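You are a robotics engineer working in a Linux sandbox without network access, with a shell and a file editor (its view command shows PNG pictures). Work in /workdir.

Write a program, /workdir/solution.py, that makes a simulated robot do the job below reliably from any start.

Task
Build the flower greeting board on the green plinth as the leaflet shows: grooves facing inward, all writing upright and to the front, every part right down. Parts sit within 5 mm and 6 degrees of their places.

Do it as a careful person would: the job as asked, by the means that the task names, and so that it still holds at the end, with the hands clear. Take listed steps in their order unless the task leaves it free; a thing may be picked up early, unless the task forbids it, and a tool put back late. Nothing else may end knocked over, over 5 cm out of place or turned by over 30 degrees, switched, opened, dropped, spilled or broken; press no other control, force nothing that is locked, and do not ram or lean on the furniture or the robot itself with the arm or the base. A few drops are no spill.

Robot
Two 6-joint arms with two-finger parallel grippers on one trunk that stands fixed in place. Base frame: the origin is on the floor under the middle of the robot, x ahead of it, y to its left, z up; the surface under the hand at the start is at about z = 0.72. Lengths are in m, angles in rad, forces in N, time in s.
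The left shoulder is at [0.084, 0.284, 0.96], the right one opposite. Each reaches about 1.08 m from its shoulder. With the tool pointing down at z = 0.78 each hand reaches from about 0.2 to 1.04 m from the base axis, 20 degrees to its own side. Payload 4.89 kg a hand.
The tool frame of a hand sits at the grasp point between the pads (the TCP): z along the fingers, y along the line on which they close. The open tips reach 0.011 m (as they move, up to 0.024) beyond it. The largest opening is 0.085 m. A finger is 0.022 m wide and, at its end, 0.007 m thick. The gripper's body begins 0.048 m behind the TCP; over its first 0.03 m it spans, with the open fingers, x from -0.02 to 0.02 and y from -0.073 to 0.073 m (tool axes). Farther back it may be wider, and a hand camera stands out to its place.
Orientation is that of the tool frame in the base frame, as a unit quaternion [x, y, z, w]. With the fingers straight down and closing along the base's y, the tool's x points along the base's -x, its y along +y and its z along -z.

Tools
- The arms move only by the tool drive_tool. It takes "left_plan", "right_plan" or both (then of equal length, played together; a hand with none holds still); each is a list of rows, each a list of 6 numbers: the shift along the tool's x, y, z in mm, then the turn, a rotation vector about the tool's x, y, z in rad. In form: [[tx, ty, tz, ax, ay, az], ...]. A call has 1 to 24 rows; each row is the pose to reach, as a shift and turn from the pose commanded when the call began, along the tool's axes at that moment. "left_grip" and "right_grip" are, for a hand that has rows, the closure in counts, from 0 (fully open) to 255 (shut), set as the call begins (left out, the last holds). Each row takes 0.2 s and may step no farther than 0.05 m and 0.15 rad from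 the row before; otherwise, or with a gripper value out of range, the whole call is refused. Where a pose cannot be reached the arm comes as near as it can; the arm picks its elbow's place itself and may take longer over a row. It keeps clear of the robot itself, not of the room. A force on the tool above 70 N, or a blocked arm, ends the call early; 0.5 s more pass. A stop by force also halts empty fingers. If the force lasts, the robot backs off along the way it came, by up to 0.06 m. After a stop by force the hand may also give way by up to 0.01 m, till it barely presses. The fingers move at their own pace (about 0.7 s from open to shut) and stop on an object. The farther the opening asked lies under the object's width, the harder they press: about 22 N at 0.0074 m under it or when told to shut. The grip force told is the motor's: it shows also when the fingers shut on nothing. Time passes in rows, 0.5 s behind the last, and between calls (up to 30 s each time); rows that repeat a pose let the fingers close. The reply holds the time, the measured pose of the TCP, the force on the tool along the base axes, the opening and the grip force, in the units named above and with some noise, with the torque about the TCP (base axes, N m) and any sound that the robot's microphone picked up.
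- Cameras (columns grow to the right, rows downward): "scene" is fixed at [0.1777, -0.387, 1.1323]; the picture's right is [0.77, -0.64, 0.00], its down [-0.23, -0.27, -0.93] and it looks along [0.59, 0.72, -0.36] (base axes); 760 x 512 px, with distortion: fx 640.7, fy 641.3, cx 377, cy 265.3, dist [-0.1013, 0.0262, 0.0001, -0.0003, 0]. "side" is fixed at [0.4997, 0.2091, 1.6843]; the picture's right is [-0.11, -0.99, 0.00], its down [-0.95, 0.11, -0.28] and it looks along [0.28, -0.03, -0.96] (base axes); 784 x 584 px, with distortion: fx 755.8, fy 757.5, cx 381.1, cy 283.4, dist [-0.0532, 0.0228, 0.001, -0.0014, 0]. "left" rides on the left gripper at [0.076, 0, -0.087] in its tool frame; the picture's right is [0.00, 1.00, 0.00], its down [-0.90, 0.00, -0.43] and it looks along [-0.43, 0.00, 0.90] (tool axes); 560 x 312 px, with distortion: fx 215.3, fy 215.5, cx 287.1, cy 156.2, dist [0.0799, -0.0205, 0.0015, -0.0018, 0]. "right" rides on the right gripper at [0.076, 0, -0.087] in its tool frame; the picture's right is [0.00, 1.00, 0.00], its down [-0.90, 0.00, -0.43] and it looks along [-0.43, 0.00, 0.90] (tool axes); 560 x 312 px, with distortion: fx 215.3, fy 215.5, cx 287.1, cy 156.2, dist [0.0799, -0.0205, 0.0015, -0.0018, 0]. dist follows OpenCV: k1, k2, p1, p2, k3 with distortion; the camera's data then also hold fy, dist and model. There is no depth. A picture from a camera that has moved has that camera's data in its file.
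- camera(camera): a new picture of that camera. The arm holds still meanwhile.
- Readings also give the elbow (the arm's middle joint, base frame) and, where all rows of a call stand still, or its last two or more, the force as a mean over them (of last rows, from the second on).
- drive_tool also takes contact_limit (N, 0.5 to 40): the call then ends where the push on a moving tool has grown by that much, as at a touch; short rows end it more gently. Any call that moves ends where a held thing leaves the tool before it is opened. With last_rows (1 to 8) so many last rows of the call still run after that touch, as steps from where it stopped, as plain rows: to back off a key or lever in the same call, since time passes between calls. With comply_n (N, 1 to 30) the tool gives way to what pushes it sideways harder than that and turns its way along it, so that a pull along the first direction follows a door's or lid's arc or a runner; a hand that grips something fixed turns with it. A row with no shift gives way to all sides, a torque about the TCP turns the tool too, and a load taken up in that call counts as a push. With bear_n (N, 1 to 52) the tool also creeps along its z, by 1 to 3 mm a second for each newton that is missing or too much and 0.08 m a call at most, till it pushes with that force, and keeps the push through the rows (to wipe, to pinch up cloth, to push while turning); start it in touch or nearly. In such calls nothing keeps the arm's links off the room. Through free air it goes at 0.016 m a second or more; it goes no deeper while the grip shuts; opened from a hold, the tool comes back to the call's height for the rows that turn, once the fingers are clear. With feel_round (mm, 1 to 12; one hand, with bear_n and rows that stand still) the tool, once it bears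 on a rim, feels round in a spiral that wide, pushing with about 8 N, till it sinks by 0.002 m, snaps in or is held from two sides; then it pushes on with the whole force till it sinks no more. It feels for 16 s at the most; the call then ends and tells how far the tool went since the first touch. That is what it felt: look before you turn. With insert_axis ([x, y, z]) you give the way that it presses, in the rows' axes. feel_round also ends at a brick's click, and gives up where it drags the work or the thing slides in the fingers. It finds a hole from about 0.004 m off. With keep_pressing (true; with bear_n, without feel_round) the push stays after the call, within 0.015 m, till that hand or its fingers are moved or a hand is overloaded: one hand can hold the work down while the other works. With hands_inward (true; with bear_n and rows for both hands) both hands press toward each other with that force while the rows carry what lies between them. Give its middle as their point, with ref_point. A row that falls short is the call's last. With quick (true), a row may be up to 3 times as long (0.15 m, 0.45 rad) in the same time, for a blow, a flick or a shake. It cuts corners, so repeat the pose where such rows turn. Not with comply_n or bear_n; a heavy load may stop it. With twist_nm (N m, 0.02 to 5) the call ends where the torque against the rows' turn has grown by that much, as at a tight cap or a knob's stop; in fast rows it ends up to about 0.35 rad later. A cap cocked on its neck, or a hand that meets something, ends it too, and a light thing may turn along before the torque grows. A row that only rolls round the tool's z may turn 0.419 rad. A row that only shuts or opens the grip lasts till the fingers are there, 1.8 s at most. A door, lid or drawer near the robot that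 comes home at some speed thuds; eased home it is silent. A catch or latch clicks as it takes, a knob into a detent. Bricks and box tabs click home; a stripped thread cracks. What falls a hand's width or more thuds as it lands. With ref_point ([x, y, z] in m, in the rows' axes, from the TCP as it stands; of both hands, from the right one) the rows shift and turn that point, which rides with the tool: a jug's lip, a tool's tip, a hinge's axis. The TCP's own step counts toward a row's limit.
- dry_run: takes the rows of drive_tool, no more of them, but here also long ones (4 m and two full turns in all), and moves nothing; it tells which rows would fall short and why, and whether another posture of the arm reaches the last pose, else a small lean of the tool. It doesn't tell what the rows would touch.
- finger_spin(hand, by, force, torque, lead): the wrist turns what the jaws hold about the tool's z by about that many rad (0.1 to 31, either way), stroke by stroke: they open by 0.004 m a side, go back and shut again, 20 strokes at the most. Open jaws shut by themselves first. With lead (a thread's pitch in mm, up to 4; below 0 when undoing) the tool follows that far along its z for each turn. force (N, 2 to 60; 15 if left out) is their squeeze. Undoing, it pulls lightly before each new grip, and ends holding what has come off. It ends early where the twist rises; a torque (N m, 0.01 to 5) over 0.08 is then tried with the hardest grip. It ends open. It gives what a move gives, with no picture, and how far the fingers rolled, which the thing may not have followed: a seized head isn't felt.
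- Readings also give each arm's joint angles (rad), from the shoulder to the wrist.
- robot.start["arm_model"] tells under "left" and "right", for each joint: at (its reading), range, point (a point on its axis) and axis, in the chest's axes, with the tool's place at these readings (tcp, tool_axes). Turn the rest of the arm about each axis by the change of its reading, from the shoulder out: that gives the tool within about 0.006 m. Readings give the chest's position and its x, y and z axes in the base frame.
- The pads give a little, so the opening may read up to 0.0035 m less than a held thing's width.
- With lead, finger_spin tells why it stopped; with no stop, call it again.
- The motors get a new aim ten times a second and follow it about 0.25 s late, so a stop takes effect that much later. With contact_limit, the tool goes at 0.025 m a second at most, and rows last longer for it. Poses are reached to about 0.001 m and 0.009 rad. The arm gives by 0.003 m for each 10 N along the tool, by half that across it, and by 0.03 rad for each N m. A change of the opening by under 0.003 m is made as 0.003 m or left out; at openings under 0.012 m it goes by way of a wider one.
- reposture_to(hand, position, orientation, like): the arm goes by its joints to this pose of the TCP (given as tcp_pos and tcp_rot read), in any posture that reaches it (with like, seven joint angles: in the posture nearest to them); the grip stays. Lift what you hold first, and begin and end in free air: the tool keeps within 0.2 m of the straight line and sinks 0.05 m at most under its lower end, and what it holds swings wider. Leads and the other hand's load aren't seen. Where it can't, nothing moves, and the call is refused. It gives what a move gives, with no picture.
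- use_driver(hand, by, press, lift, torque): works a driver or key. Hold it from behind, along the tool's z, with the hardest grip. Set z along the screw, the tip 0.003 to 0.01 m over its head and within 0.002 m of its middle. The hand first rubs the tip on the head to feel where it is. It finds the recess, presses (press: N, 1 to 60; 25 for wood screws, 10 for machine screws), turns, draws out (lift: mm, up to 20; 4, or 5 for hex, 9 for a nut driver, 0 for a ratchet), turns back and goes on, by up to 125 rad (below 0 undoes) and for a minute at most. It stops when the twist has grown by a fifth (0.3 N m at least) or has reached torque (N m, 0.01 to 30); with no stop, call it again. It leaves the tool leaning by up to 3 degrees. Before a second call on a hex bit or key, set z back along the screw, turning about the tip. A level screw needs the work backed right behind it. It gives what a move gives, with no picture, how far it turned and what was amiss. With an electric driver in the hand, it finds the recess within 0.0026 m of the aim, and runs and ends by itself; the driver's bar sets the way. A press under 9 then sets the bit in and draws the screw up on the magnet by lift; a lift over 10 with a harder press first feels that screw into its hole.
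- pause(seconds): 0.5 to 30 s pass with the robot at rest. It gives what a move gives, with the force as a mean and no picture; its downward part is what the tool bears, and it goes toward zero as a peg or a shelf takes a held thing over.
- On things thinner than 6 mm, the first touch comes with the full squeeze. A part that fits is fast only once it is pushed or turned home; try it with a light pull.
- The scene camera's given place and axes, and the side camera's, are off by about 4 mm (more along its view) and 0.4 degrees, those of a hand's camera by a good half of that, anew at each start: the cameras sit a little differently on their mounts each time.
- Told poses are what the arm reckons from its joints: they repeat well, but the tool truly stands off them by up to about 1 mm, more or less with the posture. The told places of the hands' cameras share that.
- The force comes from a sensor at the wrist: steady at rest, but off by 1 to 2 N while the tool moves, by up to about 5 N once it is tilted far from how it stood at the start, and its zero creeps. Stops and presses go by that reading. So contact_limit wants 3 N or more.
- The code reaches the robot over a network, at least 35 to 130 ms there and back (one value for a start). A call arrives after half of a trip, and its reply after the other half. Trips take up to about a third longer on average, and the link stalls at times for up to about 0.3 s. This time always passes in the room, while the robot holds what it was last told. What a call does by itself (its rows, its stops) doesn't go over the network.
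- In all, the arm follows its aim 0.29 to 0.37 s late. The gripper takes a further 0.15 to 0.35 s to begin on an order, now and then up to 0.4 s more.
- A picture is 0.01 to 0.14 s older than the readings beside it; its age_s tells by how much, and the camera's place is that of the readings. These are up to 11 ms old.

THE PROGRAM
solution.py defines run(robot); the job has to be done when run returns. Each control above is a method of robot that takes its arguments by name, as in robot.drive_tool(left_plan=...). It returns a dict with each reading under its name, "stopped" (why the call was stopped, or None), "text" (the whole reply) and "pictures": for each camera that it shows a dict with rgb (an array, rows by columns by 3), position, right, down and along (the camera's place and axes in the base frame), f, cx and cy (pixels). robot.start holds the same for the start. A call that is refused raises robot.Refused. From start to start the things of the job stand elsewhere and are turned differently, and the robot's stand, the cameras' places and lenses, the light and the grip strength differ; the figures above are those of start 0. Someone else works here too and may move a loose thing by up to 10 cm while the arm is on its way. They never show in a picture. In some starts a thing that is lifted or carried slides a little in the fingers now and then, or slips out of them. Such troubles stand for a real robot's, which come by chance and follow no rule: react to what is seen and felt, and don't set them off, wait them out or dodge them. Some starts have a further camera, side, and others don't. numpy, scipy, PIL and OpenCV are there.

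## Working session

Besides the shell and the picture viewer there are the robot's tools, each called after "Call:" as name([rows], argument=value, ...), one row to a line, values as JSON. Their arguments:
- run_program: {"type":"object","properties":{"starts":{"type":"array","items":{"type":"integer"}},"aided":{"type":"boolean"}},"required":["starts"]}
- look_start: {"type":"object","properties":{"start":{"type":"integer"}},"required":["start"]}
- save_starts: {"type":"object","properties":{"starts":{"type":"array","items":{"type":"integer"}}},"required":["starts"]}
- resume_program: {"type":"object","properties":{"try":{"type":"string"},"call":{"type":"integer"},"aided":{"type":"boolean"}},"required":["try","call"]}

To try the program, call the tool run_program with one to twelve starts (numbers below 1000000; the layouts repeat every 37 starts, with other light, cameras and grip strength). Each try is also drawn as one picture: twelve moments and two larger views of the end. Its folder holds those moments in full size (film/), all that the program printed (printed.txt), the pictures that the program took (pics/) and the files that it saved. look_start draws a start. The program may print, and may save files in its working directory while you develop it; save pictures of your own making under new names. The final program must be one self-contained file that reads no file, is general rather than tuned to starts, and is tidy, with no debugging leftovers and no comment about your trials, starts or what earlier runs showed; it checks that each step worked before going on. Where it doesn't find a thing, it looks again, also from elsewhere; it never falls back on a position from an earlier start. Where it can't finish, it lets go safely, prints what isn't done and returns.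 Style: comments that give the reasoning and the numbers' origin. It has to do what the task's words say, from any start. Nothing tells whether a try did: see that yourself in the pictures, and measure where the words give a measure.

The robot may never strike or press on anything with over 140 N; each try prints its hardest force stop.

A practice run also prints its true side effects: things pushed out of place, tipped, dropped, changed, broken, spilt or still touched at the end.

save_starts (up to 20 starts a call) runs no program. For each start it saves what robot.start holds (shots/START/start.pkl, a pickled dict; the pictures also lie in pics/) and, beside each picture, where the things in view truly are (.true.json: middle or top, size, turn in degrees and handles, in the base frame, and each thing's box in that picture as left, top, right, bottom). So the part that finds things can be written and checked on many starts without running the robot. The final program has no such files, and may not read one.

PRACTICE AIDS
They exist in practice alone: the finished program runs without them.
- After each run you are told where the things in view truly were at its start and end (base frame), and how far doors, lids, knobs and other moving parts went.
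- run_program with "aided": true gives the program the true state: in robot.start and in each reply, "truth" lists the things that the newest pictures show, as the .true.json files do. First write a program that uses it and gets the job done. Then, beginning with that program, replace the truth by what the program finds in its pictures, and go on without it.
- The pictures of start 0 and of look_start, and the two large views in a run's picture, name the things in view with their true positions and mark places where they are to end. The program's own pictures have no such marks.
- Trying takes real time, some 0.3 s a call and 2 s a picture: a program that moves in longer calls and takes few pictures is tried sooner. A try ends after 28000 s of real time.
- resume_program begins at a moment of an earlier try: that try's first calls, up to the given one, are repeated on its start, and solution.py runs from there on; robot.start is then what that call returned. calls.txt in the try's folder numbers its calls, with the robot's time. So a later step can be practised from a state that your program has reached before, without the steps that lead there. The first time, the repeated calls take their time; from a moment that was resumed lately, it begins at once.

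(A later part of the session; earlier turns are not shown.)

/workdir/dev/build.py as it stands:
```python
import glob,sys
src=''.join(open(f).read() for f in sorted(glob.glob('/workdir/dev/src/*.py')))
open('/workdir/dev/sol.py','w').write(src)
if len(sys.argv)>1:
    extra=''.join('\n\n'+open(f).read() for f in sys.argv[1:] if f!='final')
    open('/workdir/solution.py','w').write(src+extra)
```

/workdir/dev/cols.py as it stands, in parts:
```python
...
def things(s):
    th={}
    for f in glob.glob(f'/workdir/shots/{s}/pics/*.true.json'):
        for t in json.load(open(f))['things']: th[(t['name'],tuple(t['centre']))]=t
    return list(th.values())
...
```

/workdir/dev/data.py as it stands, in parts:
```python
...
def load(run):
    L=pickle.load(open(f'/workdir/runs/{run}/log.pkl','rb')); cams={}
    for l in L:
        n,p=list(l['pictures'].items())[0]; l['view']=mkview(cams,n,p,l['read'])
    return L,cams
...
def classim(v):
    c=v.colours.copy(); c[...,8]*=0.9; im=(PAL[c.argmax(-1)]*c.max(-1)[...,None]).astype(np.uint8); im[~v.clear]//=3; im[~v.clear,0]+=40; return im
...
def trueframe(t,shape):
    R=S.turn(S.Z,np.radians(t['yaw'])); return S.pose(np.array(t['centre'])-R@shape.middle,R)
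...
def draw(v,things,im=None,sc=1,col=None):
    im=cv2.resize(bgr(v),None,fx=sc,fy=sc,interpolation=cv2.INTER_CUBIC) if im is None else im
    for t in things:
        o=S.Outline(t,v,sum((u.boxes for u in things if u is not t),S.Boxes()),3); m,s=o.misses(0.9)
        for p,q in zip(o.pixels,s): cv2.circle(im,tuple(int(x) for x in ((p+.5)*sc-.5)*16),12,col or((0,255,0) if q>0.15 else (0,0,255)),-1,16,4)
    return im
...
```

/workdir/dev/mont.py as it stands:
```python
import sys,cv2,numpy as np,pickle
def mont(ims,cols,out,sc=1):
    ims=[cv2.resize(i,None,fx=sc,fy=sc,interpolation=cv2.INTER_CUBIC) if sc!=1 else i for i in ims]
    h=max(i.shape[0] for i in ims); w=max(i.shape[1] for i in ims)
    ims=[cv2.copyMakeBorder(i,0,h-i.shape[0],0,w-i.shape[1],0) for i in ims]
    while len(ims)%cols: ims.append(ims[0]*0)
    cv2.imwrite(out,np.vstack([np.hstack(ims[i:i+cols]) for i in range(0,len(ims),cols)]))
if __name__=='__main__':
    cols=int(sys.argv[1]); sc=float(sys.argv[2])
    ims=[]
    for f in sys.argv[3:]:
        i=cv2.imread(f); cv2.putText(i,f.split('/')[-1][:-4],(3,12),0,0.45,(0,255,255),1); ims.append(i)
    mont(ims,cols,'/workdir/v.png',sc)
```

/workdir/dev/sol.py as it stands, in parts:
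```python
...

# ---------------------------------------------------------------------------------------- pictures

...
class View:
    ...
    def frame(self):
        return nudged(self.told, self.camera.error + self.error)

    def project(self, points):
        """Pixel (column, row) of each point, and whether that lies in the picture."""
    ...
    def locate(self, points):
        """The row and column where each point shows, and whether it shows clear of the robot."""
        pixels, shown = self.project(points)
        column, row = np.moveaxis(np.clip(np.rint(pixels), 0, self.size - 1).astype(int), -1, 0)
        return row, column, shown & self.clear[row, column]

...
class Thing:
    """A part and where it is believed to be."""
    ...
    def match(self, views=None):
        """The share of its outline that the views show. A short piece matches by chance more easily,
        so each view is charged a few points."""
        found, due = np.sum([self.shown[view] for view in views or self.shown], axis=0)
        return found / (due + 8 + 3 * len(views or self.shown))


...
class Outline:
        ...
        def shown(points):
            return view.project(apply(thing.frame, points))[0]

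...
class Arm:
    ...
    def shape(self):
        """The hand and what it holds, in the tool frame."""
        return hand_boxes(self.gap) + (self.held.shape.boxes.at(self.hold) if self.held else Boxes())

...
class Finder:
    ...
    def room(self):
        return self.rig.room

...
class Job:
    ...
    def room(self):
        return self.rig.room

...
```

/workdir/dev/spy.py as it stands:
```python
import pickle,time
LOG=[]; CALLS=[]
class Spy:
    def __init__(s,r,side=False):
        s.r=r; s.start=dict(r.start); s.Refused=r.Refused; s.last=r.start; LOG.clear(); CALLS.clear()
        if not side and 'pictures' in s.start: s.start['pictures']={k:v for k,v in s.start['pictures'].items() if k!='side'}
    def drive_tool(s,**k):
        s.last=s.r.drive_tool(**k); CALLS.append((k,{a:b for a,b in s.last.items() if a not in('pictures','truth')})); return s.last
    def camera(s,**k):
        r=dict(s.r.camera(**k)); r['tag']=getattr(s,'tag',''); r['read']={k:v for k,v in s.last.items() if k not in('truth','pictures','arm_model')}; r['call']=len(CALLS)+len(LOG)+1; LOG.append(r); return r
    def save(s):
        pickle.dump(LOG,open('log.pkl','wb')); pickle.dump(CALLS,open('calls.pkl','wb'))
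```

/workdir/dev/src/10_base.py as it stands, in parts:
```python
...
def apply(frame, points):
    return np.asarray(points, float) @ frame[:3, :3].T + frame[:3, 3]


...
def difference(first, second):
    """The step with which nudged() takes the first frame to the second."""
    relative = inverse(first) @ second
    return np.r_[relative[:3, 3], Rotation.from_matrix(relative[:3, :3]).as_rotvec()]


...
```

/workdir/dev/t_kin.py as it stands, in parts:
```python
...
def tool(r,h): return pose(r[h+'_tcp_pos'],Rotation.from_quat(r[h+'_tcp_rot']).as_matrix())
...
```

```bash
cd /workdir && cat > dev/x_debug.py <<'EOF'
import traceback
_run=run; DBG=[]; SPY=[None]
def D(*a):
    DBG.append('%4d %5.0fs '%(len(CALLS)+len(LOG),SPY[0].last.get('time_s',0))+' '.join(str(x) for x in a))
def _r(x,k=1000,n=1): return '['+' '.join('%.*f'%(n,v*k) for v in np.ravel(x))+']'
def terr(thing):
    key={'plinth':'plinth','red panel':'red lett','blue panel':'blue lett','post':'post','crown':'crown','posy':'posy','name card':'card'}.get(thing.shape.name)
    for l in LOG[::-1][:4]:
        T=[t for t in l.get('truth',[]) if key and key in t['name']]
        if T:
            t=min(T,key=lambda t:np.linalg.norm(thing.middle-t['centre'])); R=thing.frame[:3,:3]
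            yaw=(np.degrees(np.arctan2(R[1,0],R[0,0]))-t['yaw']+180)%360-180
            return 'err%s yaw %.1f tilt %.1f/%s'%(_r(thing.middle-t['centre']),yaw,np.degrees(np.arccos(np.clip(R[2,2],-1,1))),t.get('tilt',''))
    return 'at'+_r(thing.middle,1000,0)+' tilt %.1f'%np.degrees(np.arccos(np.clip(thing.frame[2,2],-1,1)))
def per(t): return ' '.join('%s%d/%d'%(v.camera.name[:2],a,b) for v,(a,b) in t.shown.items() if b>0)
def wrapm(cls,name,after,before=None):
    f=getattr(cls,name)
    def g(s,*a,**k):
        c=before(s,*a) if before else None
        try: r=f(s,*a,**k)
        except Trouble as t: D(' !',name,t); raise
        after(s,r,c,*a,**k); return r
    setattr(cls,name,g)
def _tag(t): SPY[0].tag=t
wrapm(Finder,'survey',lambda s,r,c,things:D('survey',[(t.shape.name[:4],_r(t.middle,1000,0)) for t in s.room.things],len(s.room.clutter.frames)),lambda s,*a:_tag('bench'))
wrapm(Finder,'recognise',lambda s,r,c,t,v:D(' recognise',t.shape.name,r,'%.2f'%t.match(),per(t),terr(t)))
wrapm(Finder,'find',lambda s,r,c,t,**k:D(' found',t.shape.name,t.sides_known,len(r),terr(t)),lambda s,t,*a:_tag('find '+t.shape.name))
wrapm(Job,'calibrate',lambda s,r,c:D('calibrated',[(n,_r(c.error)) for n,c in s.rig.cameras.items()],per(s.plinth),terr(s.plinth)))
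wrapm(Job,'attempt',lambda s,r,c,st:D('DONE',st.name,terr(st.part),'cpu %.0f'%time.process_time()),lambda s,st:D('STEP',st.name))
wrapm(Job,'close_on',lambda s,r,c,arm,part,g,w:D(' closed',arm.name,'gap %.1f'%(arm.gap*1e3),'tcp',_r(g[:3,3],1000,0),'z',_r(g[:3,2],1,2),'look',per(part)[-9:],terr(part)),lambda s,*a:_tag('held'))
wrapm(Job,'gauge',lambda s,r,c,arm,v,f:D(' gauge','%.2f'%arm.held.match(),per(arm.held),'slid',_r(difference(c,arm.hold)),terr(arm.held),'| plinth %.2f'%s.plinth.match()),lambda s,arm,*a:arm.hold)
wrapm(Job,'hand_over',lambda s,r,c,g,st:D(' handed',g.name,'->',r.name))
wrapm(Job,'set_down',lambda s,r,c,g:D(' set down'))
wrapm(Job,'pick',lambda s,r,c,*a:None)
def _sits(s,r,c,st,v):
    p=PROBE[0]; D(' sits',r,'%.2f'%p.match(),per(p),_r(difference(s.plinth.frame@st.seat,PROBE[1])),SC[0])
PROBE=[None,None]; SC=[None]
def _fwb(s,r,c,b,st,v): PROBE[:]=b[0],b[0].frame
wrapm(Job,'fit_with_board',_fwb); wrapm(Job,'sits',_sits,lambda s,*a:SC.__setitem__(0,None))
_ts=tell_sides
def tell_sides(t,v,b):
    r=_ts(t,v,b); SC[0]=_r(r,1,2); D('  sides',t.shape.name,SC[0]); return r
def _drv(s,r,c,arm,poses,*a,**k):
    if k.get('touch'): D('  felt',k['touch'],r,'short',_r(arm.tool[:3,3]-poses[-1][:3,3]),'F',SPY[0].last[arm.name+'_force'])
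wrapm(Rig,'drive',_drv)
def run(robot):
    DBG.clear(); SPY[0]=spy=Spy(robot,side=True)
    try: _run(spy)
    except Exception: print(traceback.format_exc()[-900:]); D(traceback.format_exc())
    open('debug.txt','w').write('\n'.join(DBG)+'\n'); spy.save()
EOF
python dev/build.py dev/spy.py dev/x_debug.py
```

```text
(no output)
```

Call:
run_program(starts=[0], aided=true)

```text
start 0: the program ran to its end; ended at 1164 s after 569 calls; force stops 0; side effects: fb crown is still touched; picture: runs/010_start0/film.png
truly, at the start (base frame, m): green plinth middle [0.76, 0.22, 0.734], turned -86.0 degrees; red lettered panel middle [0.618, 0.405, 0.759], turned -90.0 degrees; blue lettered panel middle [0.682, 0.405, 0.759], turned -90.0 degrees; gold grooved post middle [0.735, -0.015, 0.812], turned -180.0 degrees; yellow posy middle [0.802, 0.005, 0.748], turned -14.0 degrees; gold grooved post middle [0.735, -0.095, 0.812], turned -180.0 degrees; yellow posy middle [0.868, -0.002, 0.748], turned -126.0 degrees; pink flower crown middle [0.65, 0.127, 0.751], turned 86.0 degrees; white name card middle [0.62, -0.055, 0.745], turned -90.0 degrees; narrow pink petal cup middle [0.695, -0.192, 0.749], turned -90.0 degrees; sleeve with two leaves middle [0.695, -0.275, 0.747], turned -90.0 degrees; stem with a brass nut middle [0.777, -0.192, 0.772], turned -90.0 degrees; wide red petal cup middle [0.777, -0.28, 0.747], turned -90.0 degrees; pale green calyx middle [0.695, -0.362, 0.738], turned -90.0 degrees; cream light bud middle [0.777, -0.36, 0.752], turned -90.0 degrees; white battery with a red end middle [0.62, -0.445, 0.733], turned -90.0 degrees
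truly, at the end (base frame, m): green plinth middle [0.765, 0.22, 0.734], turned -88.0 degrees; red lettered panel middle [0.785, 0.221, 0.781], turned -88.0 degrees; blue lettered panel middle [0.783, 0.218, 0.847], turned -86.0 degrees; gold grooved post middle [0.789, 0.119, 0.813], turned 92.0 degrees; yellow posy middle [0.802, 0.005, 0.748], turned -14.0 degrees; gold grooved post middle [0.781, 0.323, 0.813], turned -88.0 degrees; yellow posy middle [0.868, -0.002, 0.748], turned -126.0 degrees; pink flower crown middle [0.785, 0.221, 0.941], turned 93.0 degrees; white name card middle [0.62, -0.055, 0.745], turned -90.0 degrees; flower board leaflet middle [0.975, 0.27, 0.853], turned -91.0 degrees
the post cannot be passed to the other hand; trying again
the post cannot be passed to the other hand; trying again
the post cannot be passed to the other hand; trying again
the red panel does not seem to sit right; trying again
no hand can take the red panel where it is; trying again
the red panel is nowhere to be seen; trying again
the red panel has moved; trying again
the left arm did not get through: it fell short; trying again
  s = (x.conj() * x).real
~~~~~~~~^^^^^^^^^^^^^^^^^^^^
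  File "solution.py", line 1884, in g
    try: r=f(s,*a,**k)
           ~^^^^^^^^^^
  File "solution.py", line 1133, in drive
    steps += [*line(first, second, shift, 0.13)[1:], second]  # the repeat keeps a corner sharp
               ~~~~^^^^^^^^^^^^^^^^^^^^^^^^^^^^
  File "solution.py", line 959, in line
    return between(first, second, np.linspace(0, 1, 2 + int(max(length / shift, angle / swing))))
                                  ~~~~~~~~~~~^^^^^^^^^^^^^^^^^^^^^^^^^^^^^^^^^^^^^^^^^^^^^^^^^^^
    y = _nx.arange(
        ~~~~~~~~~~^
        0, num, dtype=dt, device=device
        ^^^^^^^^^^^^^^^^^^^^^^^^^^^^^^^
    ).reshape((-1,) + (1,) * ndim(delta))
    ^
ValueError: Maximum allowed size exceeded
```

```bash
cd /workdir; cut -c1-230 runs/010_start0/debug.txt | head -90
```

```text
  79   205s survey [('leaf', '[976 271 853]'), ('leaf', '[984 -410 853]'), ('plin', '[760 220 734]'), ('crow', '[649 127 750]'), ('red ', '[617 406 758]'), ('blue', '[682 405 758]'), ('post', '[734 -94 810]'), ('post', '[734 -14 8
  83   242s  recognise plinth True 0.92 le88/89 ri82/83 err[-0.8 -2.8 -0.0] yaw -0.2 tilt 0.0/0
  83   242s   sides plinth [0.90 -0.34]
  83   242s  found plinth True 2 err[-0.8 -2.8 -0.0] yaw -0.2 tilt 0.0/0
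 105   283s calibrated [('scene', '[0.5 -0.2 -2.8 -9.6 2.7 0.2]'), ('right', '[0.3 1.6 2.5 -3.4 3.0 3.8]'), ('left', '[0.2 -0.0 -7.4 -2.6 0.7 0.2]'), ('side', '[-0.3 -0.6 0.8 2.8 -1.3 1.4]')] le80/89 le62/67 le103/108 le101/101 ri
 105   283s STEP left post
 110   293s  recognise post True 0.71 ri58/76 ri20/20 err[-0.2 -0.3 -6.2] yaw -87.8 tilt 1.3/0
 110   293s   sides post [0.00 0.35 0.00 -0.06]
 110   293s  found post True 2 err[-0.2 -0.3 -6.2] yaw 2.2 tilt 1.3/0
 116   312s   felt 6 False short [0.7 0.5 0.4] F [-0.3, 0.0, 0.3]
 117   315s  closed left gap 18.0 tcp [0 0 165] z [0.00 -0.00 -1.00] look 9 le36/48 err[-1.1 -0.5 -6.0] yaw 0.3 tilt 0.3/0
 125   326s  gauge 0.80 le38/43 sc27/29 ri66/73 slid [-0.8 -0.5 7.0 0.5 3.1 36.4] err[-0.8 0.8 -0.2] yaw 1.9 tilt 0.3/0 | plinth 0.89
 130   328s  gauge 0.79 le38/42 sc30/31 ri63/73 slid [-0.1 -0.2 1.1 -4.6 -0.8 -8.4] err[-0.8 1.4 0.8] yaw 1.4 tilt 0.5/0 | plinth 0.89
 132   334s   felt 5 False short [0.7 0.1 0.1] F [0.1, 0.1, 0.4]
 133   336s   felt 10 False short [0.2 0.2 4.1] F [-0.2, 2.2, 7.6]
 134   338s   felt 22 False short [0.7 0.2 3.2] F [0.5, 2.8, 12.9]
 140   343s   sides post [0.98 0.00 0.00 -0.24]
 140   343s  sits True 0.81 le49/52 sc33/33 ri67/78 [-0.6 0.6 0.4 0.4 -2.1 2.4] [0.98 0.00 0.00 -0.24]
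 140   343s DONE left post err[-1.1 0.7 0.8] yaw 0.9 tilt 0.1/0 cpu 194
 140   343s STEP right post
 145   354s  recognise post True 0.75 ri56/75 ri62/70 err[-6.5 -11.3 -4.6] yaw 71.8 tilt 1.1/0
 145   354s   sides post [-0.03 0.00 -0.22 0.00]
 148   364s   sides post [-0.35 -0.19 0.00 -0.03]
 150   365s   sides post [0.00 -0.04 -0.56 -0.21]
 150   365s  found post False 4 err[-6.3 -10.8 -2.6] yaw -18.4 tilt 1.8/0
 153   375s   felt 6 False short [0.5 0.3 0.2] F [-0.1, 0.3, 0.1]
 154   377s  closed left gap 18.7 tcp [0 0 165] z [0.00 -0.00 -1.00] look 8 le14/46 err[-6.2 -10.7 -2.5] yaw -19.1 tilt 1.7/0
 162   397s  gauge 0.79 le22/50 ri81/82 ri70/70 slid [1.1 -17.1 1.3 -21.2 7.0 126.3] err[0.5 -1.1 0.6] yaw -7.3 tilt 39.2/39 | plinth 0.88
 162   397s   sides post [0.00 0.00 -0.18 -0.38]
 168   406s  gauge 0.87 le43/48 ri75/77 ri73/77 slid [-0.3 0.9 1.1 -1.3 -1.2 147.7] err[-0.7 0.5 0.8] yaw -0.5 tilt 39.2/39 | plinth 0.88
 168   406s   sides post [0.00 0.00 -0.20 -0.37]
 174   415s  gauge 0.89 le44/49 ri77/78 ri71/72 slid [0.0 0.4 -0.6 -0.3 -0.5 21.0] err[-0.9 0.3 0.1] yaw 0.5 tilt 39.2/39 | plinth 0.88
 174   415s   sides post [0.00 0.00 -0.21 -0.41]
 180   425s  gauge 0.90 le43/48 ri79/79 ri72/72 slid [-0.0 -0.3 -0.0 -0.5 -1.2 -2.4] err[-0.8 0.3 0.2] yaw 0.4 tilt 39.2/39 | plinth 0.88
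 180   425s   sides post [0.00 0.00 -0.19 -0.39]
 180   425s  ! hand_over the post cannot be passed to the other hand
 180   425s  ! attempt the post cannot be passed to the other hand
 182   430s STEP right post
 188   439s  gauge 0.89 le42/48 ri77/78 ri73/73 slid [0.1 0.4 -0.1 -0.1 -0.3 2.9] err[-0.0 0.5 -0.1] yaw 0.6 tilt 39.2/39 | plinth 0.88
 188   439s   sides post [0.00 0.00 -0.19 -0.36]
 194   448s  gauge 0.89 le42/48 ri79/79 ri72/72 slid [0.1 -0.1 0.1 0.2 -0.6 0.2] err[0.1 0.4 0.1] yaw 0.6 tilt 39.2/39 | plinth 0.88
 194   448s   sides post [0.00 0.00 -0.15 -0.40]
 200   458s  gauge 0.89 le42/48 ri76/77 ri72/72 slid [0.2 0.1 0.2 0.2 -0.6 -0.6] err[0.1 0.5 0.1] yaw 0.6 tilt 39.2/39 | plinth 0.88
 200   458s   sides post [0.00 0.00 -0.21 -0.40]
 206   467s  gauge 0.89 le42/48 ri79/79 ri73/73 slid [-0.1 0.0 -0.1 0.0 0.1 0.1] err[-0.0 0.5 -0.0] yaw 0.6 tilt 39.2/39 | plinth 0.88
 206   467s   sides post [0.00 0.00 -0.17 -0.37]
 206   467s  ! hand_over the post cannot be passed to the other hand
 206   467s  ! attempt the post cannot be passed to the other hand
 208   472s STEP right post
 214   482s  gauge 0.90 le43/48 ri79/79 ri73/73 slid [0.0 -0.1 0.3 1.0 0.2 4.7] err[-1.0 0.6 0.1] yaw 0.8 tilt 39.1/39 | plinth 0.88
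 214   482s   sides post [0.00 0.00 -0.15 -0.40]
 220   491s  gauge 0.89 le41/48 ri78/79 ri72/72 slid [0.2 0.6 -0.3 3.2 -0.2 -0.7] err[-0.9 0.5 -0.2] yaw 0.8 tilt 39.1/39 | plinth 0.88
 220   491s   sides post [0.00 0.00 -0.16 -0.35]
 226   500s  gauge 0.88 le42/49 ri78/79 ri72/72 slid [-0.1 -0.5 0.2 -3.0 0.3 0.3] err[-0.1 0.4 -0.0] yaw 0.8 tilt 39.1/39 | plinth 0.88
 226   500s   sides post [0.00 0.00 -0.20 -0.40]
 232   510s  gauge 0.89 le43/49 ri78/79 ri72/72 slid [-0.0 0.1 -0.1 0.5 -0.3 -2.7] err[-1.0 0.5 -0.1] yaw 0.7 tilt 39.1/39 | plinth 0.88
 232   510s   sides post [0.00 0.00 -0.16 -0.36]
 232   510s  ! hand_over the post cannot be passed to the other hand
 232   510s  ! attempt the post cannot be passed to the other hand
 238   530s   felt 4 True short [0.8 -0.6 9.9] F [0.1, -0.1, 1.3]
 240   534s  set down
 240   534s STEP right post
 245   545s  recognise post True 0.81 le38/44 ri71/77 err[-1.0 0.3 -0.3] yaw 0.7 tilt 0.1/0
 245   545s   sides post [0.40 0.00 0.00 -0.02]
 245   545s  found post True 2 err[-1.0 0.3 -0.3] yaw 0.7 tilt 0.1/0
 250   559s   felt 6 False short [0.2 -0.2 0.4] F [-0.5, 0.4, 1.0]
 251   562s  closed left gap 18.0 tcp [-0 0 165] z [0.00 0.00 -1.00] look 5 le36/47 err[-1.1 0.5 -0.2] yaw 1.1 tilt 0.1/0
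 260   577s  gauge 0.77 le38/40 sc52/66 ri64/75 slid [-0.5 0.5 0.5 -2.2 -3.8 -5.3] err[-0.8 -0.2 1.0] yaw 0.5 tilt 0.2/0 | plinth 0.76
 262   584s   felt 5 False short [-0.0 -0.7 0.1] F [-0.2, 0.0, 0.3]
 263   586s   felt 10 False short [0.5 0.4 2.9] F [-0.8, -0.4, 6.4]
 269   590s   sides post [0.00 -0.52 -0.22 0.00]
 269   590s  sits True 0.82 le44/46 sc62/74 ri73/81 [-0.4 -0.4 -0.8 -3.9 2.2 -10.8] [0.00 -0.52 -0.22 0.00]
 269   590s DONE right post err[-0.3 1.0 -0.4] yaw -0.9 tilt 0.3/0 cpu 207
 269   590s STEP red panel
 273   599s  recognise red panel True 0.92 le98/98 le74/75 err[-0.9 1.0 0.9] yaw -0.2 tilt 0.6/0
 273   599s  found red panel True 2 err[-0.9 1.0 0.9] yaw -0.2 tilt 0.6/0
 277   611s   felt 6 False short [0.2 -0.2 0.5] F [0.1, 0.0, 0.6]
 278   614s  closed left gap 4.8 tcp [27 0 58] z [0.26 0.00 -0.97] look 5 le67/67 err[-0.9 0.9 1.0] yaw -0.2 tilt 0.5/0
 286   622s  gauge 0.61 le32/33 sc34/48 si28/31 ri42/92 slid [0.0 0.9 -0.5 21.8 7.9 -0.9] err[0.2 0.8 0.6] yaw 0.2 tilt 0.8/1 | plinth 0.80
 291   624s  gauge 0.58 le30/34 sc29/48 si30/35 ri41/88 slid [-1.7 0.5 5.8 5.0 60.7 -7.1] err[0.3 -0.2 6.1] yaw -0.7 tilt 3.6/1 | plinth 0.79
 296   627s  gauge 0.57 le29/35 sc27/48 si34/37 ri40/89 slid [-0.2 -0.4 0.5 0.2 5.4 5.8] err[0.1 0.2 6.5] yaw 0.1 tilt 0.3/4 | plinth 0.81
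 298   633s   felt 5 False short [0.5 0.2 0.5] F [-0.6, -0.3, 2.7]
 299   637s   felt 10 True short [1.0 0.4 85.4] F [-0.4, -0.5, 1.1]
 301   642s   felt 22 True short [0.5 -1.0 27.9] F [-0.3, -3.4, -0.4]
 307   647s   sides red panel [-0.77 0.00 -0.79 0.00]
 307   647s  sits False 0.38 le52/72 sc13/54 si16/40 ri11/58 [0.4 2.8 2.5 -13.7 6.2 -40.6] [-0.77 0.00 -0.79 0.00]
 307   647s  ! attempt the red panel does not seem to sit right
 309   652s STEP red panel
 314   664s  recognise red panel True 0.50 le8/75 le90/107 err[102.7 25.2 -67.8] yaw -3.1 tilt 27.9/29
 314   664s   sides red panel [-0.06 0.00 -0.05 0.00]
```

```bash
cd /workdir/dev && cat > sh.py <<'EOF'
# sh.py RUN cols scale call call ... : pictures by call number (nearest at or before)
import sys,pickle,cv2,numpy as np
from mont import mont
L=pickle.load(open(f'/workdir/runs/{sys.argv[1]}/log.pkl','rb')); ims=[]
for a in sys.argv[4:]:
    lo,hi=(map(int,a.split('-')) if '-' in a else (int(a),int(a)))
    for l in L:
        if lo<=l['call']<=hi:
            n,p=list(l['pictures'].items())[0]; im=p['rgb'][...,::-1].copy(); sc=float(sys.argv[3])
            if n in('scene','side'): im=cv2.resize(im,(int(312*im.shape[1]/im.shape[0]),312),interpolation=cv2.INTER_AREA); im=cv2.copyMakeBorder(im,0,0,0,560-im.shape[1],0)
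            im=cv2.resize(im,None,fx=sc,fy=sc); cv2.putText(im,f"{l['call']} {n}",(3,14),0,0.5,(0,255,255),1); ims.append(im)
mont(ims,int(sys.argv[2]),'/workdir/v.png')
EOF
python sh.py 010_start0 3 0.9 106-110 141-153 282-286; tail -n +91 ../runs/010_start0/debug.txt | cut -c1-200 | grep -v sides | head -50
```

```text
 319   677s  found red panel False 4 err[104.6 26.1 -69.2] yaw 178.0 tilt 28.5/29
 319   677s  ! pick no hand can take the red panel where it is
 319   677s  ! attempt no hand can take the red panel where it is
 321   682s STEP red panel
 325   689s  recognise red panel False 0.14 le18/73 le0/44 err[65.2 62.3 -66.2] yaw -14.7 tilt 0.5/29
 337   713s  recognise red panel False 0.36 le68/86 le0/90 err[57.8 -14.4 -79.9] yaw -4.7 tilt 24.7/29
 342   722s  recognise red panel False 0.37 le0/111 le84/105 err[46.5 10.9 -51.0] yaw -1.2 tilt 27.7/29
 377   805s  recognise red panel False 0.66 ri46/56 err[80.9 128.1 -85.2] yaw -0.7 tilt 86.4/28
 382   816s  recognise red panel False 0.38 le0/11 le19/24 err[-34.7 90.4 -62.9] yaw -174.3 tilt 1.5/28
 382   816s  ! find the red panel is nowhere to be seen
 382   816s  ! attempt the red panel is nowhere to be seen
 384   822s STEP red panel
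 395   844s  recognise red panel True 0.62 le11/21 ri42/51 err[5.9 90.9 -61.3] yaw -3.8 tilt 42.5/28
 399   852s  found red panel False 4 err[-4.0 88.0 -46.0] yaw 179.7 tilt 72.0/27
 403   862s  ! pick the red panel has moved
 403   862s  ! attempt the red panel has moved
 405   867s STEP red panel
 410   876s  recognise red panel False 0.32 ri48/77 le0/60 err[75.0 66.5 -47.8] yaw -25.8 tilt 2.6/21
 420   893s  recognise red panel False 0.49 ri42/45 le9/45 err[14.4 0.7 -53.3] yaw -5.6 tilt 0.4/21
 426   908s  recognise red panel False 0.26 le21/75 le10/34 err[5.0 82.9 31.6] yaw 1.7 tilt 111.6/21
 430   916s  recognise red panel False 0.16 ri13/39 ri3/54 err[-224.4 -851.6 -52.5] yaw 90.5 tilt 2.3/21
 463   995s  recognise red panel True 0.58 le25/81 le96/113 err[2.2 -3.6 -1.9] yaw 0.2 tilt 21.4/21
 463   995s  found red panel True 2 err[2.2 -3.6 -1.9] yaw 0.2 tilt 21.4/21
 466  1003s   felt 6 False short [0.5 -0.6 0.0] F [0.2, -0.3, 0.8]
 467  1005s  closed left gap 5.3 tcp [-3 0 58] z [0.26 0.00 -0.97] look 1 le71/76 err[2.4 -3.6 -1.8] yaw 0.2 tilt 21.4/21
 475  1016s  gauge 0.62 le47/51 si38/46 ri48/96 slid [-0.2 0.7 4.0 32.0 -96.1 4.1] err[-0.8 0.4 5.9] yaw 0.2 tilt 6.1/10 | plinth 0.86
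 480  1019s  gauge 0.62 le45/51 si39/45 ri49/99 slid [-0.2 0.3 0.2 2.6 -2.5 -0.8] err[-0.4 -0.2 5.4] yaw -0.0 tilt 0.3/5 | plinth 0.85
 482  1025s   felt 5 False short [-0.1 -0.0 -0.4] F [-0.2, -0.2, 0.0]
 484  1034s   felt 10 True short [1.1 -0.5 5.6] F [0.4, 0.3, 1.8]
 485  1036s   felt 22 False short [1.6 -0.4 5.6] F [-0.2, -1.5, 12.6]
 491  1041s  sits True 0.74 le47/50 sc10/18 si28/31 ri10/10 [-0.2 -0.2 -0.4 9.6 -11.1 2.6] [0.44 0.00 0.47 0.00]
 491  1041s DONE red panel err[-0.8 1.8 -0.3] yaw 0.3 tilt 0.9/0 cpu 265
 491  1041s STEP blue panel
 496  1052s  recognise blue panel True 0.92 le98/98 le74/75 err[-1.1 1.0 0.7] yaw -0.2 tilt 0.4/0
 496  1052s  found blue panel True 2 err[-1.1 1.0 0.7] yaw -0.2 tilt 0.4/0
 499  1060s   felt 6 False short [0.2 -0.0 0.4] F [0.2, -0.3, 0.4]
 500  1062s  closed left gap 5.3 tcp [-0 0 58] z [0.00 0.00 -1.00] look 5 le86/87 err[-1.1 0.9 0.9] yaw -0.1 tilt 0.3/0
 508  1071s  gauge 0.70 le47/48 sc39/52 si26/31 ri59/94 slid [0.8 1.4 -0.4 33.9 10.0 -5.0] err[0.2 -0.1 1.1] yaw 0.2 tilt 1.8/1 | plinth 0.83
 513  1074s  gauge 0.69 le47/47 sc39/52 si28/35 ri57/94 slid [-0.0 -0.3 0.2 -1.8 0.9 -2.2] err[-0.1 -0.1 1.1] yaw 0.1 tilt 0.2/2 | plinth 0.80
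 518  1076s  gauge 0.71 le47/48 sc42/53 si27/32 ri59/95 slid [-0.2 0.3 -0.3 3.3 -0.7 0.7] err[0.1 -0.3 0.8] yaw -0.3 tilt 0.4/2 | plinth 0.82
 520  1083s   felt 5 False short [0.1 0.3 -0.1] F [0.4, -0.2, 0.4]
 521  1088s   felt 10 False short [0.7 -0.3 3.4] F [0.9, -2.0, 7.5]
 527  1093s  sits True 0.63 le72/72 sc18/39 si16/22 ri36/73 [-0.1 -1.4 -0.0 8.0 5.7 19.6] [0.62 0.00 0.24 0.00]
 527  1093s DONE blue panel err[-0.4 3.2 -0.1] yaw -0.7 tilt 0.6/0 cpu 271
 527  1093s STEP crown
 533  1106s  recognise crown True 0.69 le83/132 ri88/101 err[-1.5 -2.1 -2.7] yaw -180.0 tilt 1.4/0
 533  1106s  found crown True 2 err[-1.5 -2.1 -2.7] yaw -180.0 tilt 1.4/0
 538  1119s   felt 6 False short [0.4 0.4 0.3] F [0.5, -0.5, 0.7]
 539  1122s  closed left gap 31.9 tcp [-0 0 40] z [0.00 0.00 -1.00] look 6 le86/95 err[-1.5 -2.1 -3.9] yaw -179.9 tilt 1.2/0
 548  1134s  gauge 0.82 le18/31 sc118/127 si53/59 ri151/179 slid [-1.9 -0.0 3.5 9.3 7.3 -9.4] err[-0.2 -0.2 0.4] yaw 179.7 tilt 0.8/1 | plinth 0.72
```

View /workdir/v.png

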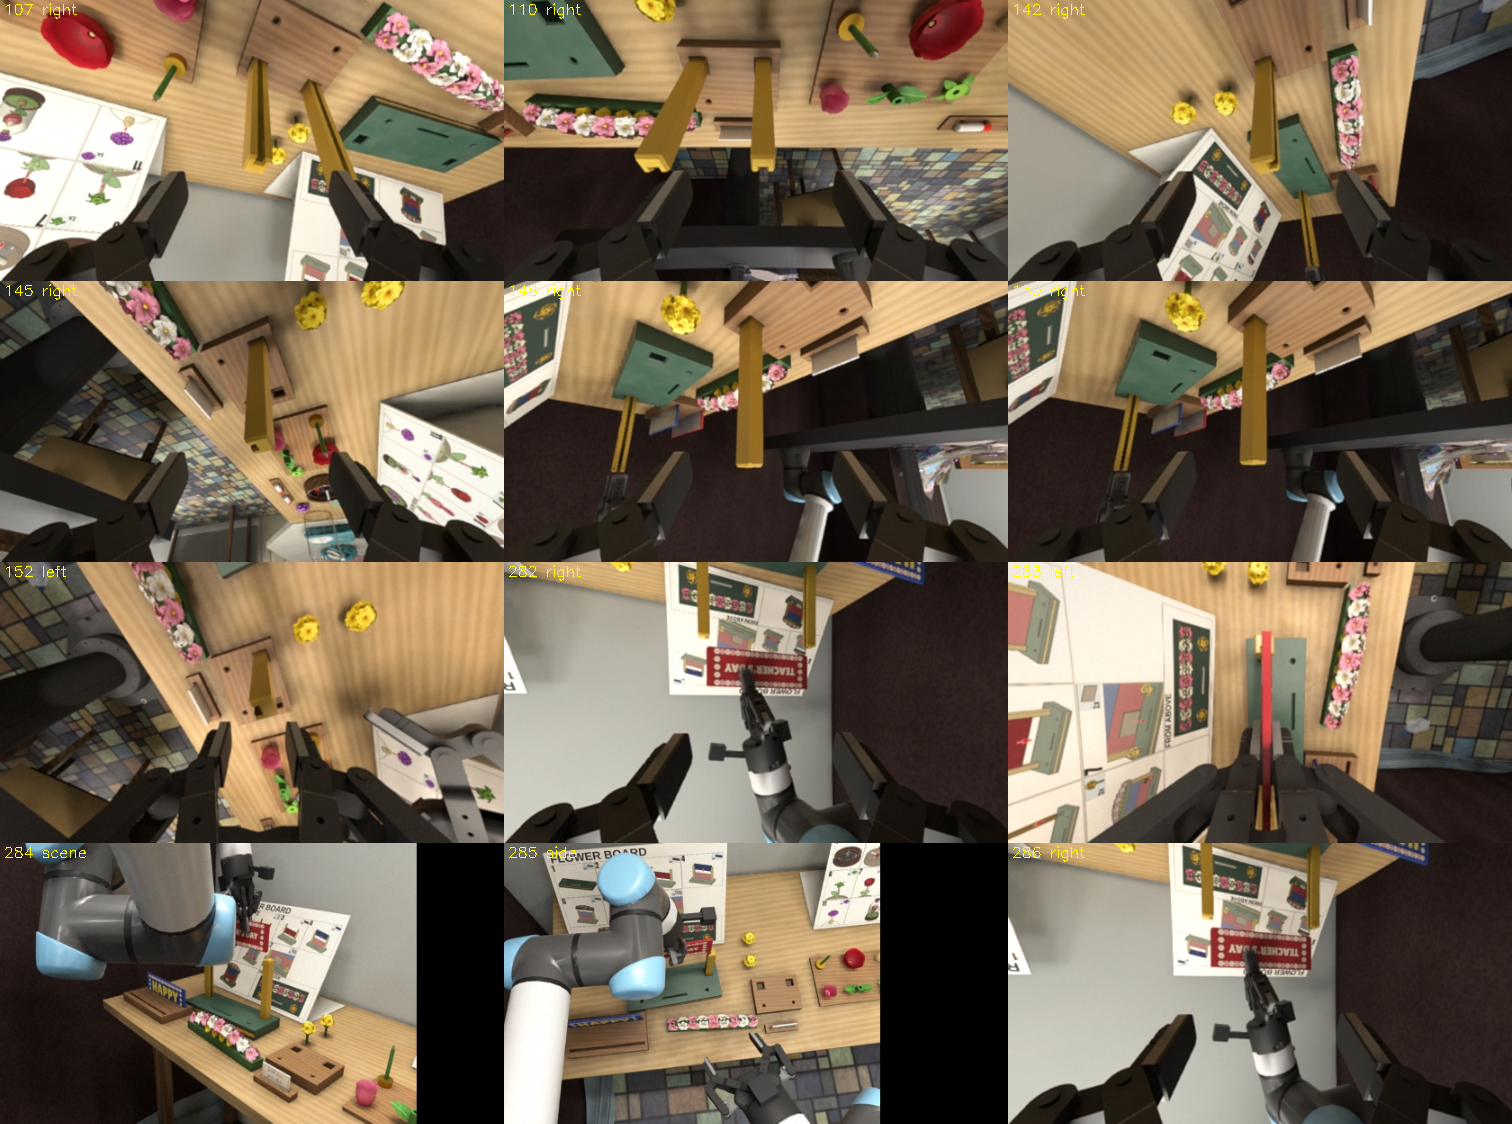

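```bash
cd /workdir/dev && cat >> data.py <<'EOF'
def tilted(t,shape):
    return trueframe(t,shape)
def crop(v,things,sc=4,pad=12,cls=False):
    im=draw(v,things,im=cv2.resize(classim(v),None,fx=sc,fy=sc,interpolation=0) if cls else None,sc=sc); px=np.concatenate([v.project(S.apply(t.frame,t.shape.corners))[0] for t in things[:1]])
    lo=np.clip(px.min(0)-pad,0,v.size-1).astype(int)*sc; hi=np.clip(px.max(0)+pad,1,v.size).astype(int)*sc
    return im[lo[1]:hi[1],lo[0]:hi[0]]
def strip(ims,h=None):
    h=max(i.shape[0] for i in ims); return np.hstack([cv2.copyMakeBorder(i,0,h-i.shape[0],0,4,0) for i in ims])
EOF
cat > t_x.py <<'EOF'
from data import *
L,cams=load('010_start0')
cams['right'].error=np.array([0.3,1.6,2.5,-3.4,3.0,3.8])/1e3
l=[l for l in L if l['call']==286][0]; t=[t for t in l['truth'] if 'red lett' in t['name']][0]; print(t)
p=S.Thing(S.RED_PANEL,trueframe(t,S.RED_PANEL)); v=l['view']
a=crop(v,[p],5); b=crop(v,[p],5,cls=True)
cv2.imwrite('/workdir/v.png',strip([a,b]))
EOF
python t_x.py
```

```text
{'name': 'red lettered panel', 'centre': [0.78, 0.22, 0.948], 'size': [0.192, 0.005, 0.066], 'yaw': -87.0, 'tilt': 1, 'foot_top_z': [0.914, 0.982]}
```

View /workdir/v.png

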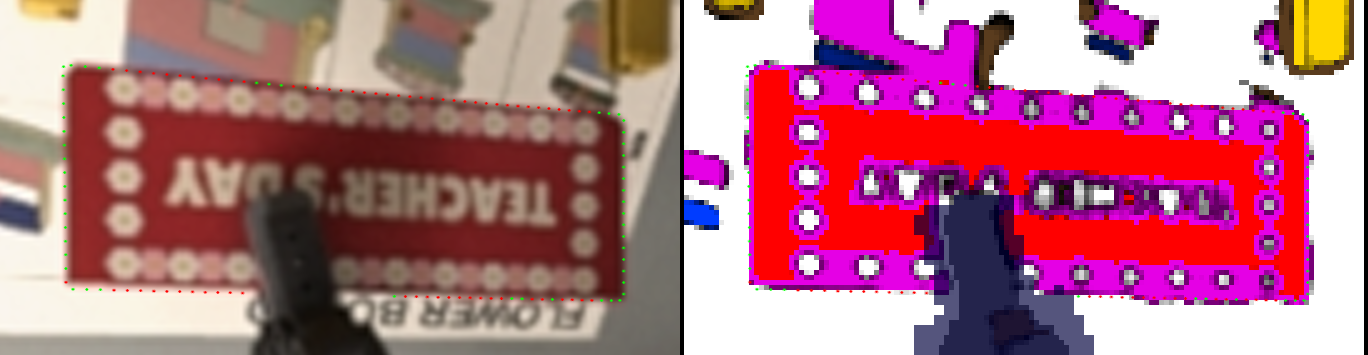

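```bash
cd /workdir/dev && cat > t_x.py <<'EOF'
from data import *
np.set_printoptions(suppress=True,linewidth=200,precision=2)
L,cams=load('010_start0')
cams['right'].error=np.array([0.3,1.6,2.5,-3.4,3.0,3.8])/1e3
ims=[]
for call,key,sh in((286,'red lett',S.RED_PANEL),(508,'blue lett',S.BLUE_PANEL)):
    l=[l for l in L if l['call']==call][0]; t=[t for t in l['truth'] if key in t['name']][0]
    F=trueframe(t,sh); v=l['view']; z=np.arange(-0.006,0.016,0.0015)
    for x in(0.05,0.058,0.066):
        P=S.apply(F,np.c_[x+0*z,0*z-0.0025,0.066-z]); r,c,_=v.locate(P); rgb=cv2.GaussianBlur(v.rgb,(0,0),0.6)[r,c]+0.04
        print('red',np.log(rgb[:,0]/rgb[:,1])); print('yel',np.log(rgb[:,1]/rgb[:,2]))
    p=S.Thing(sh,F); ims+=[crop(v,[p],4),crop(v,[p],4,cls=True)]
cv2.imwrite('/workdir/v.png',strip(ims[2:]))
EOF
python t_x.py
```

```text
red [0.05 0.05 0.05 0.07 0.16 0.32 0.47 0.38 0.31 0.28 0.32 0.42 0.65 0.96 1.13]
yel [ 0.07  0.07  0.07  0.07  0.07  0.07  0.07  0.06  0.07  0.07  0.06  0.04  0.01 -0.   -0.02]
red [0.04 0.04 0.04 0.06 0.13 0.27 0.42 0.34 0.25 0.21 0.23 0.33 0.56 0.89 1.07]
yel [0.07 0.07 0.07 0.06 0.06 0.07 0.09 0.07 0.07 0.07 0.07 0.06 0.05 0.03 0.01]
red [0.04 0.04 0.04 0.04 0.09 0.23 0.42 0.41 0.31 0.26 0.27 0.36 0.57 0.88 1.11]
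yel [ 0.07  0.07  0.07  0.07  0.06  0.06  0.07  0.07  0.07  0.08  0.08  0.07  0.05  0.02 -0.01]
red [ 0.05  0.04  0.04  0.04  0.05  0.12  0.18  0.2   0.21  0.21  0.2   0.2   0.15  0.04 -0.09]
yel [ 0.08  0.08  0.06  0.02 -0.05 -0.13 -0.08  0.01  0.05  0.04 -0.03 -0.03 -0.18 -0.4  -0.49]
red [ 0.05  0.05  0.04  0.04  0.05  0.09  0.15  0.17  0.16  0.16  0.16  0.13  0.02 -0.11 -0.13]
yel [ 0.08  0.07  0.06  0.03 -0.01 -0.08 -0.07  0.01  0.06  0.06  0.01 -0.13 -0.34 -0.49 -0.44]
red [ 0.04  0.04  0.04  0.04  0.03  0.05  0.08  0.11  0.13  0.13  0.12  0.09  0.04 -0.05 -0.05]
yel [ 0.08  0.07  0.07  0.04 -0.   -0.06 -0.04  0.03  0.07  0.08  0.05 -0.04 -0.21 -0.4  -0.33]
```

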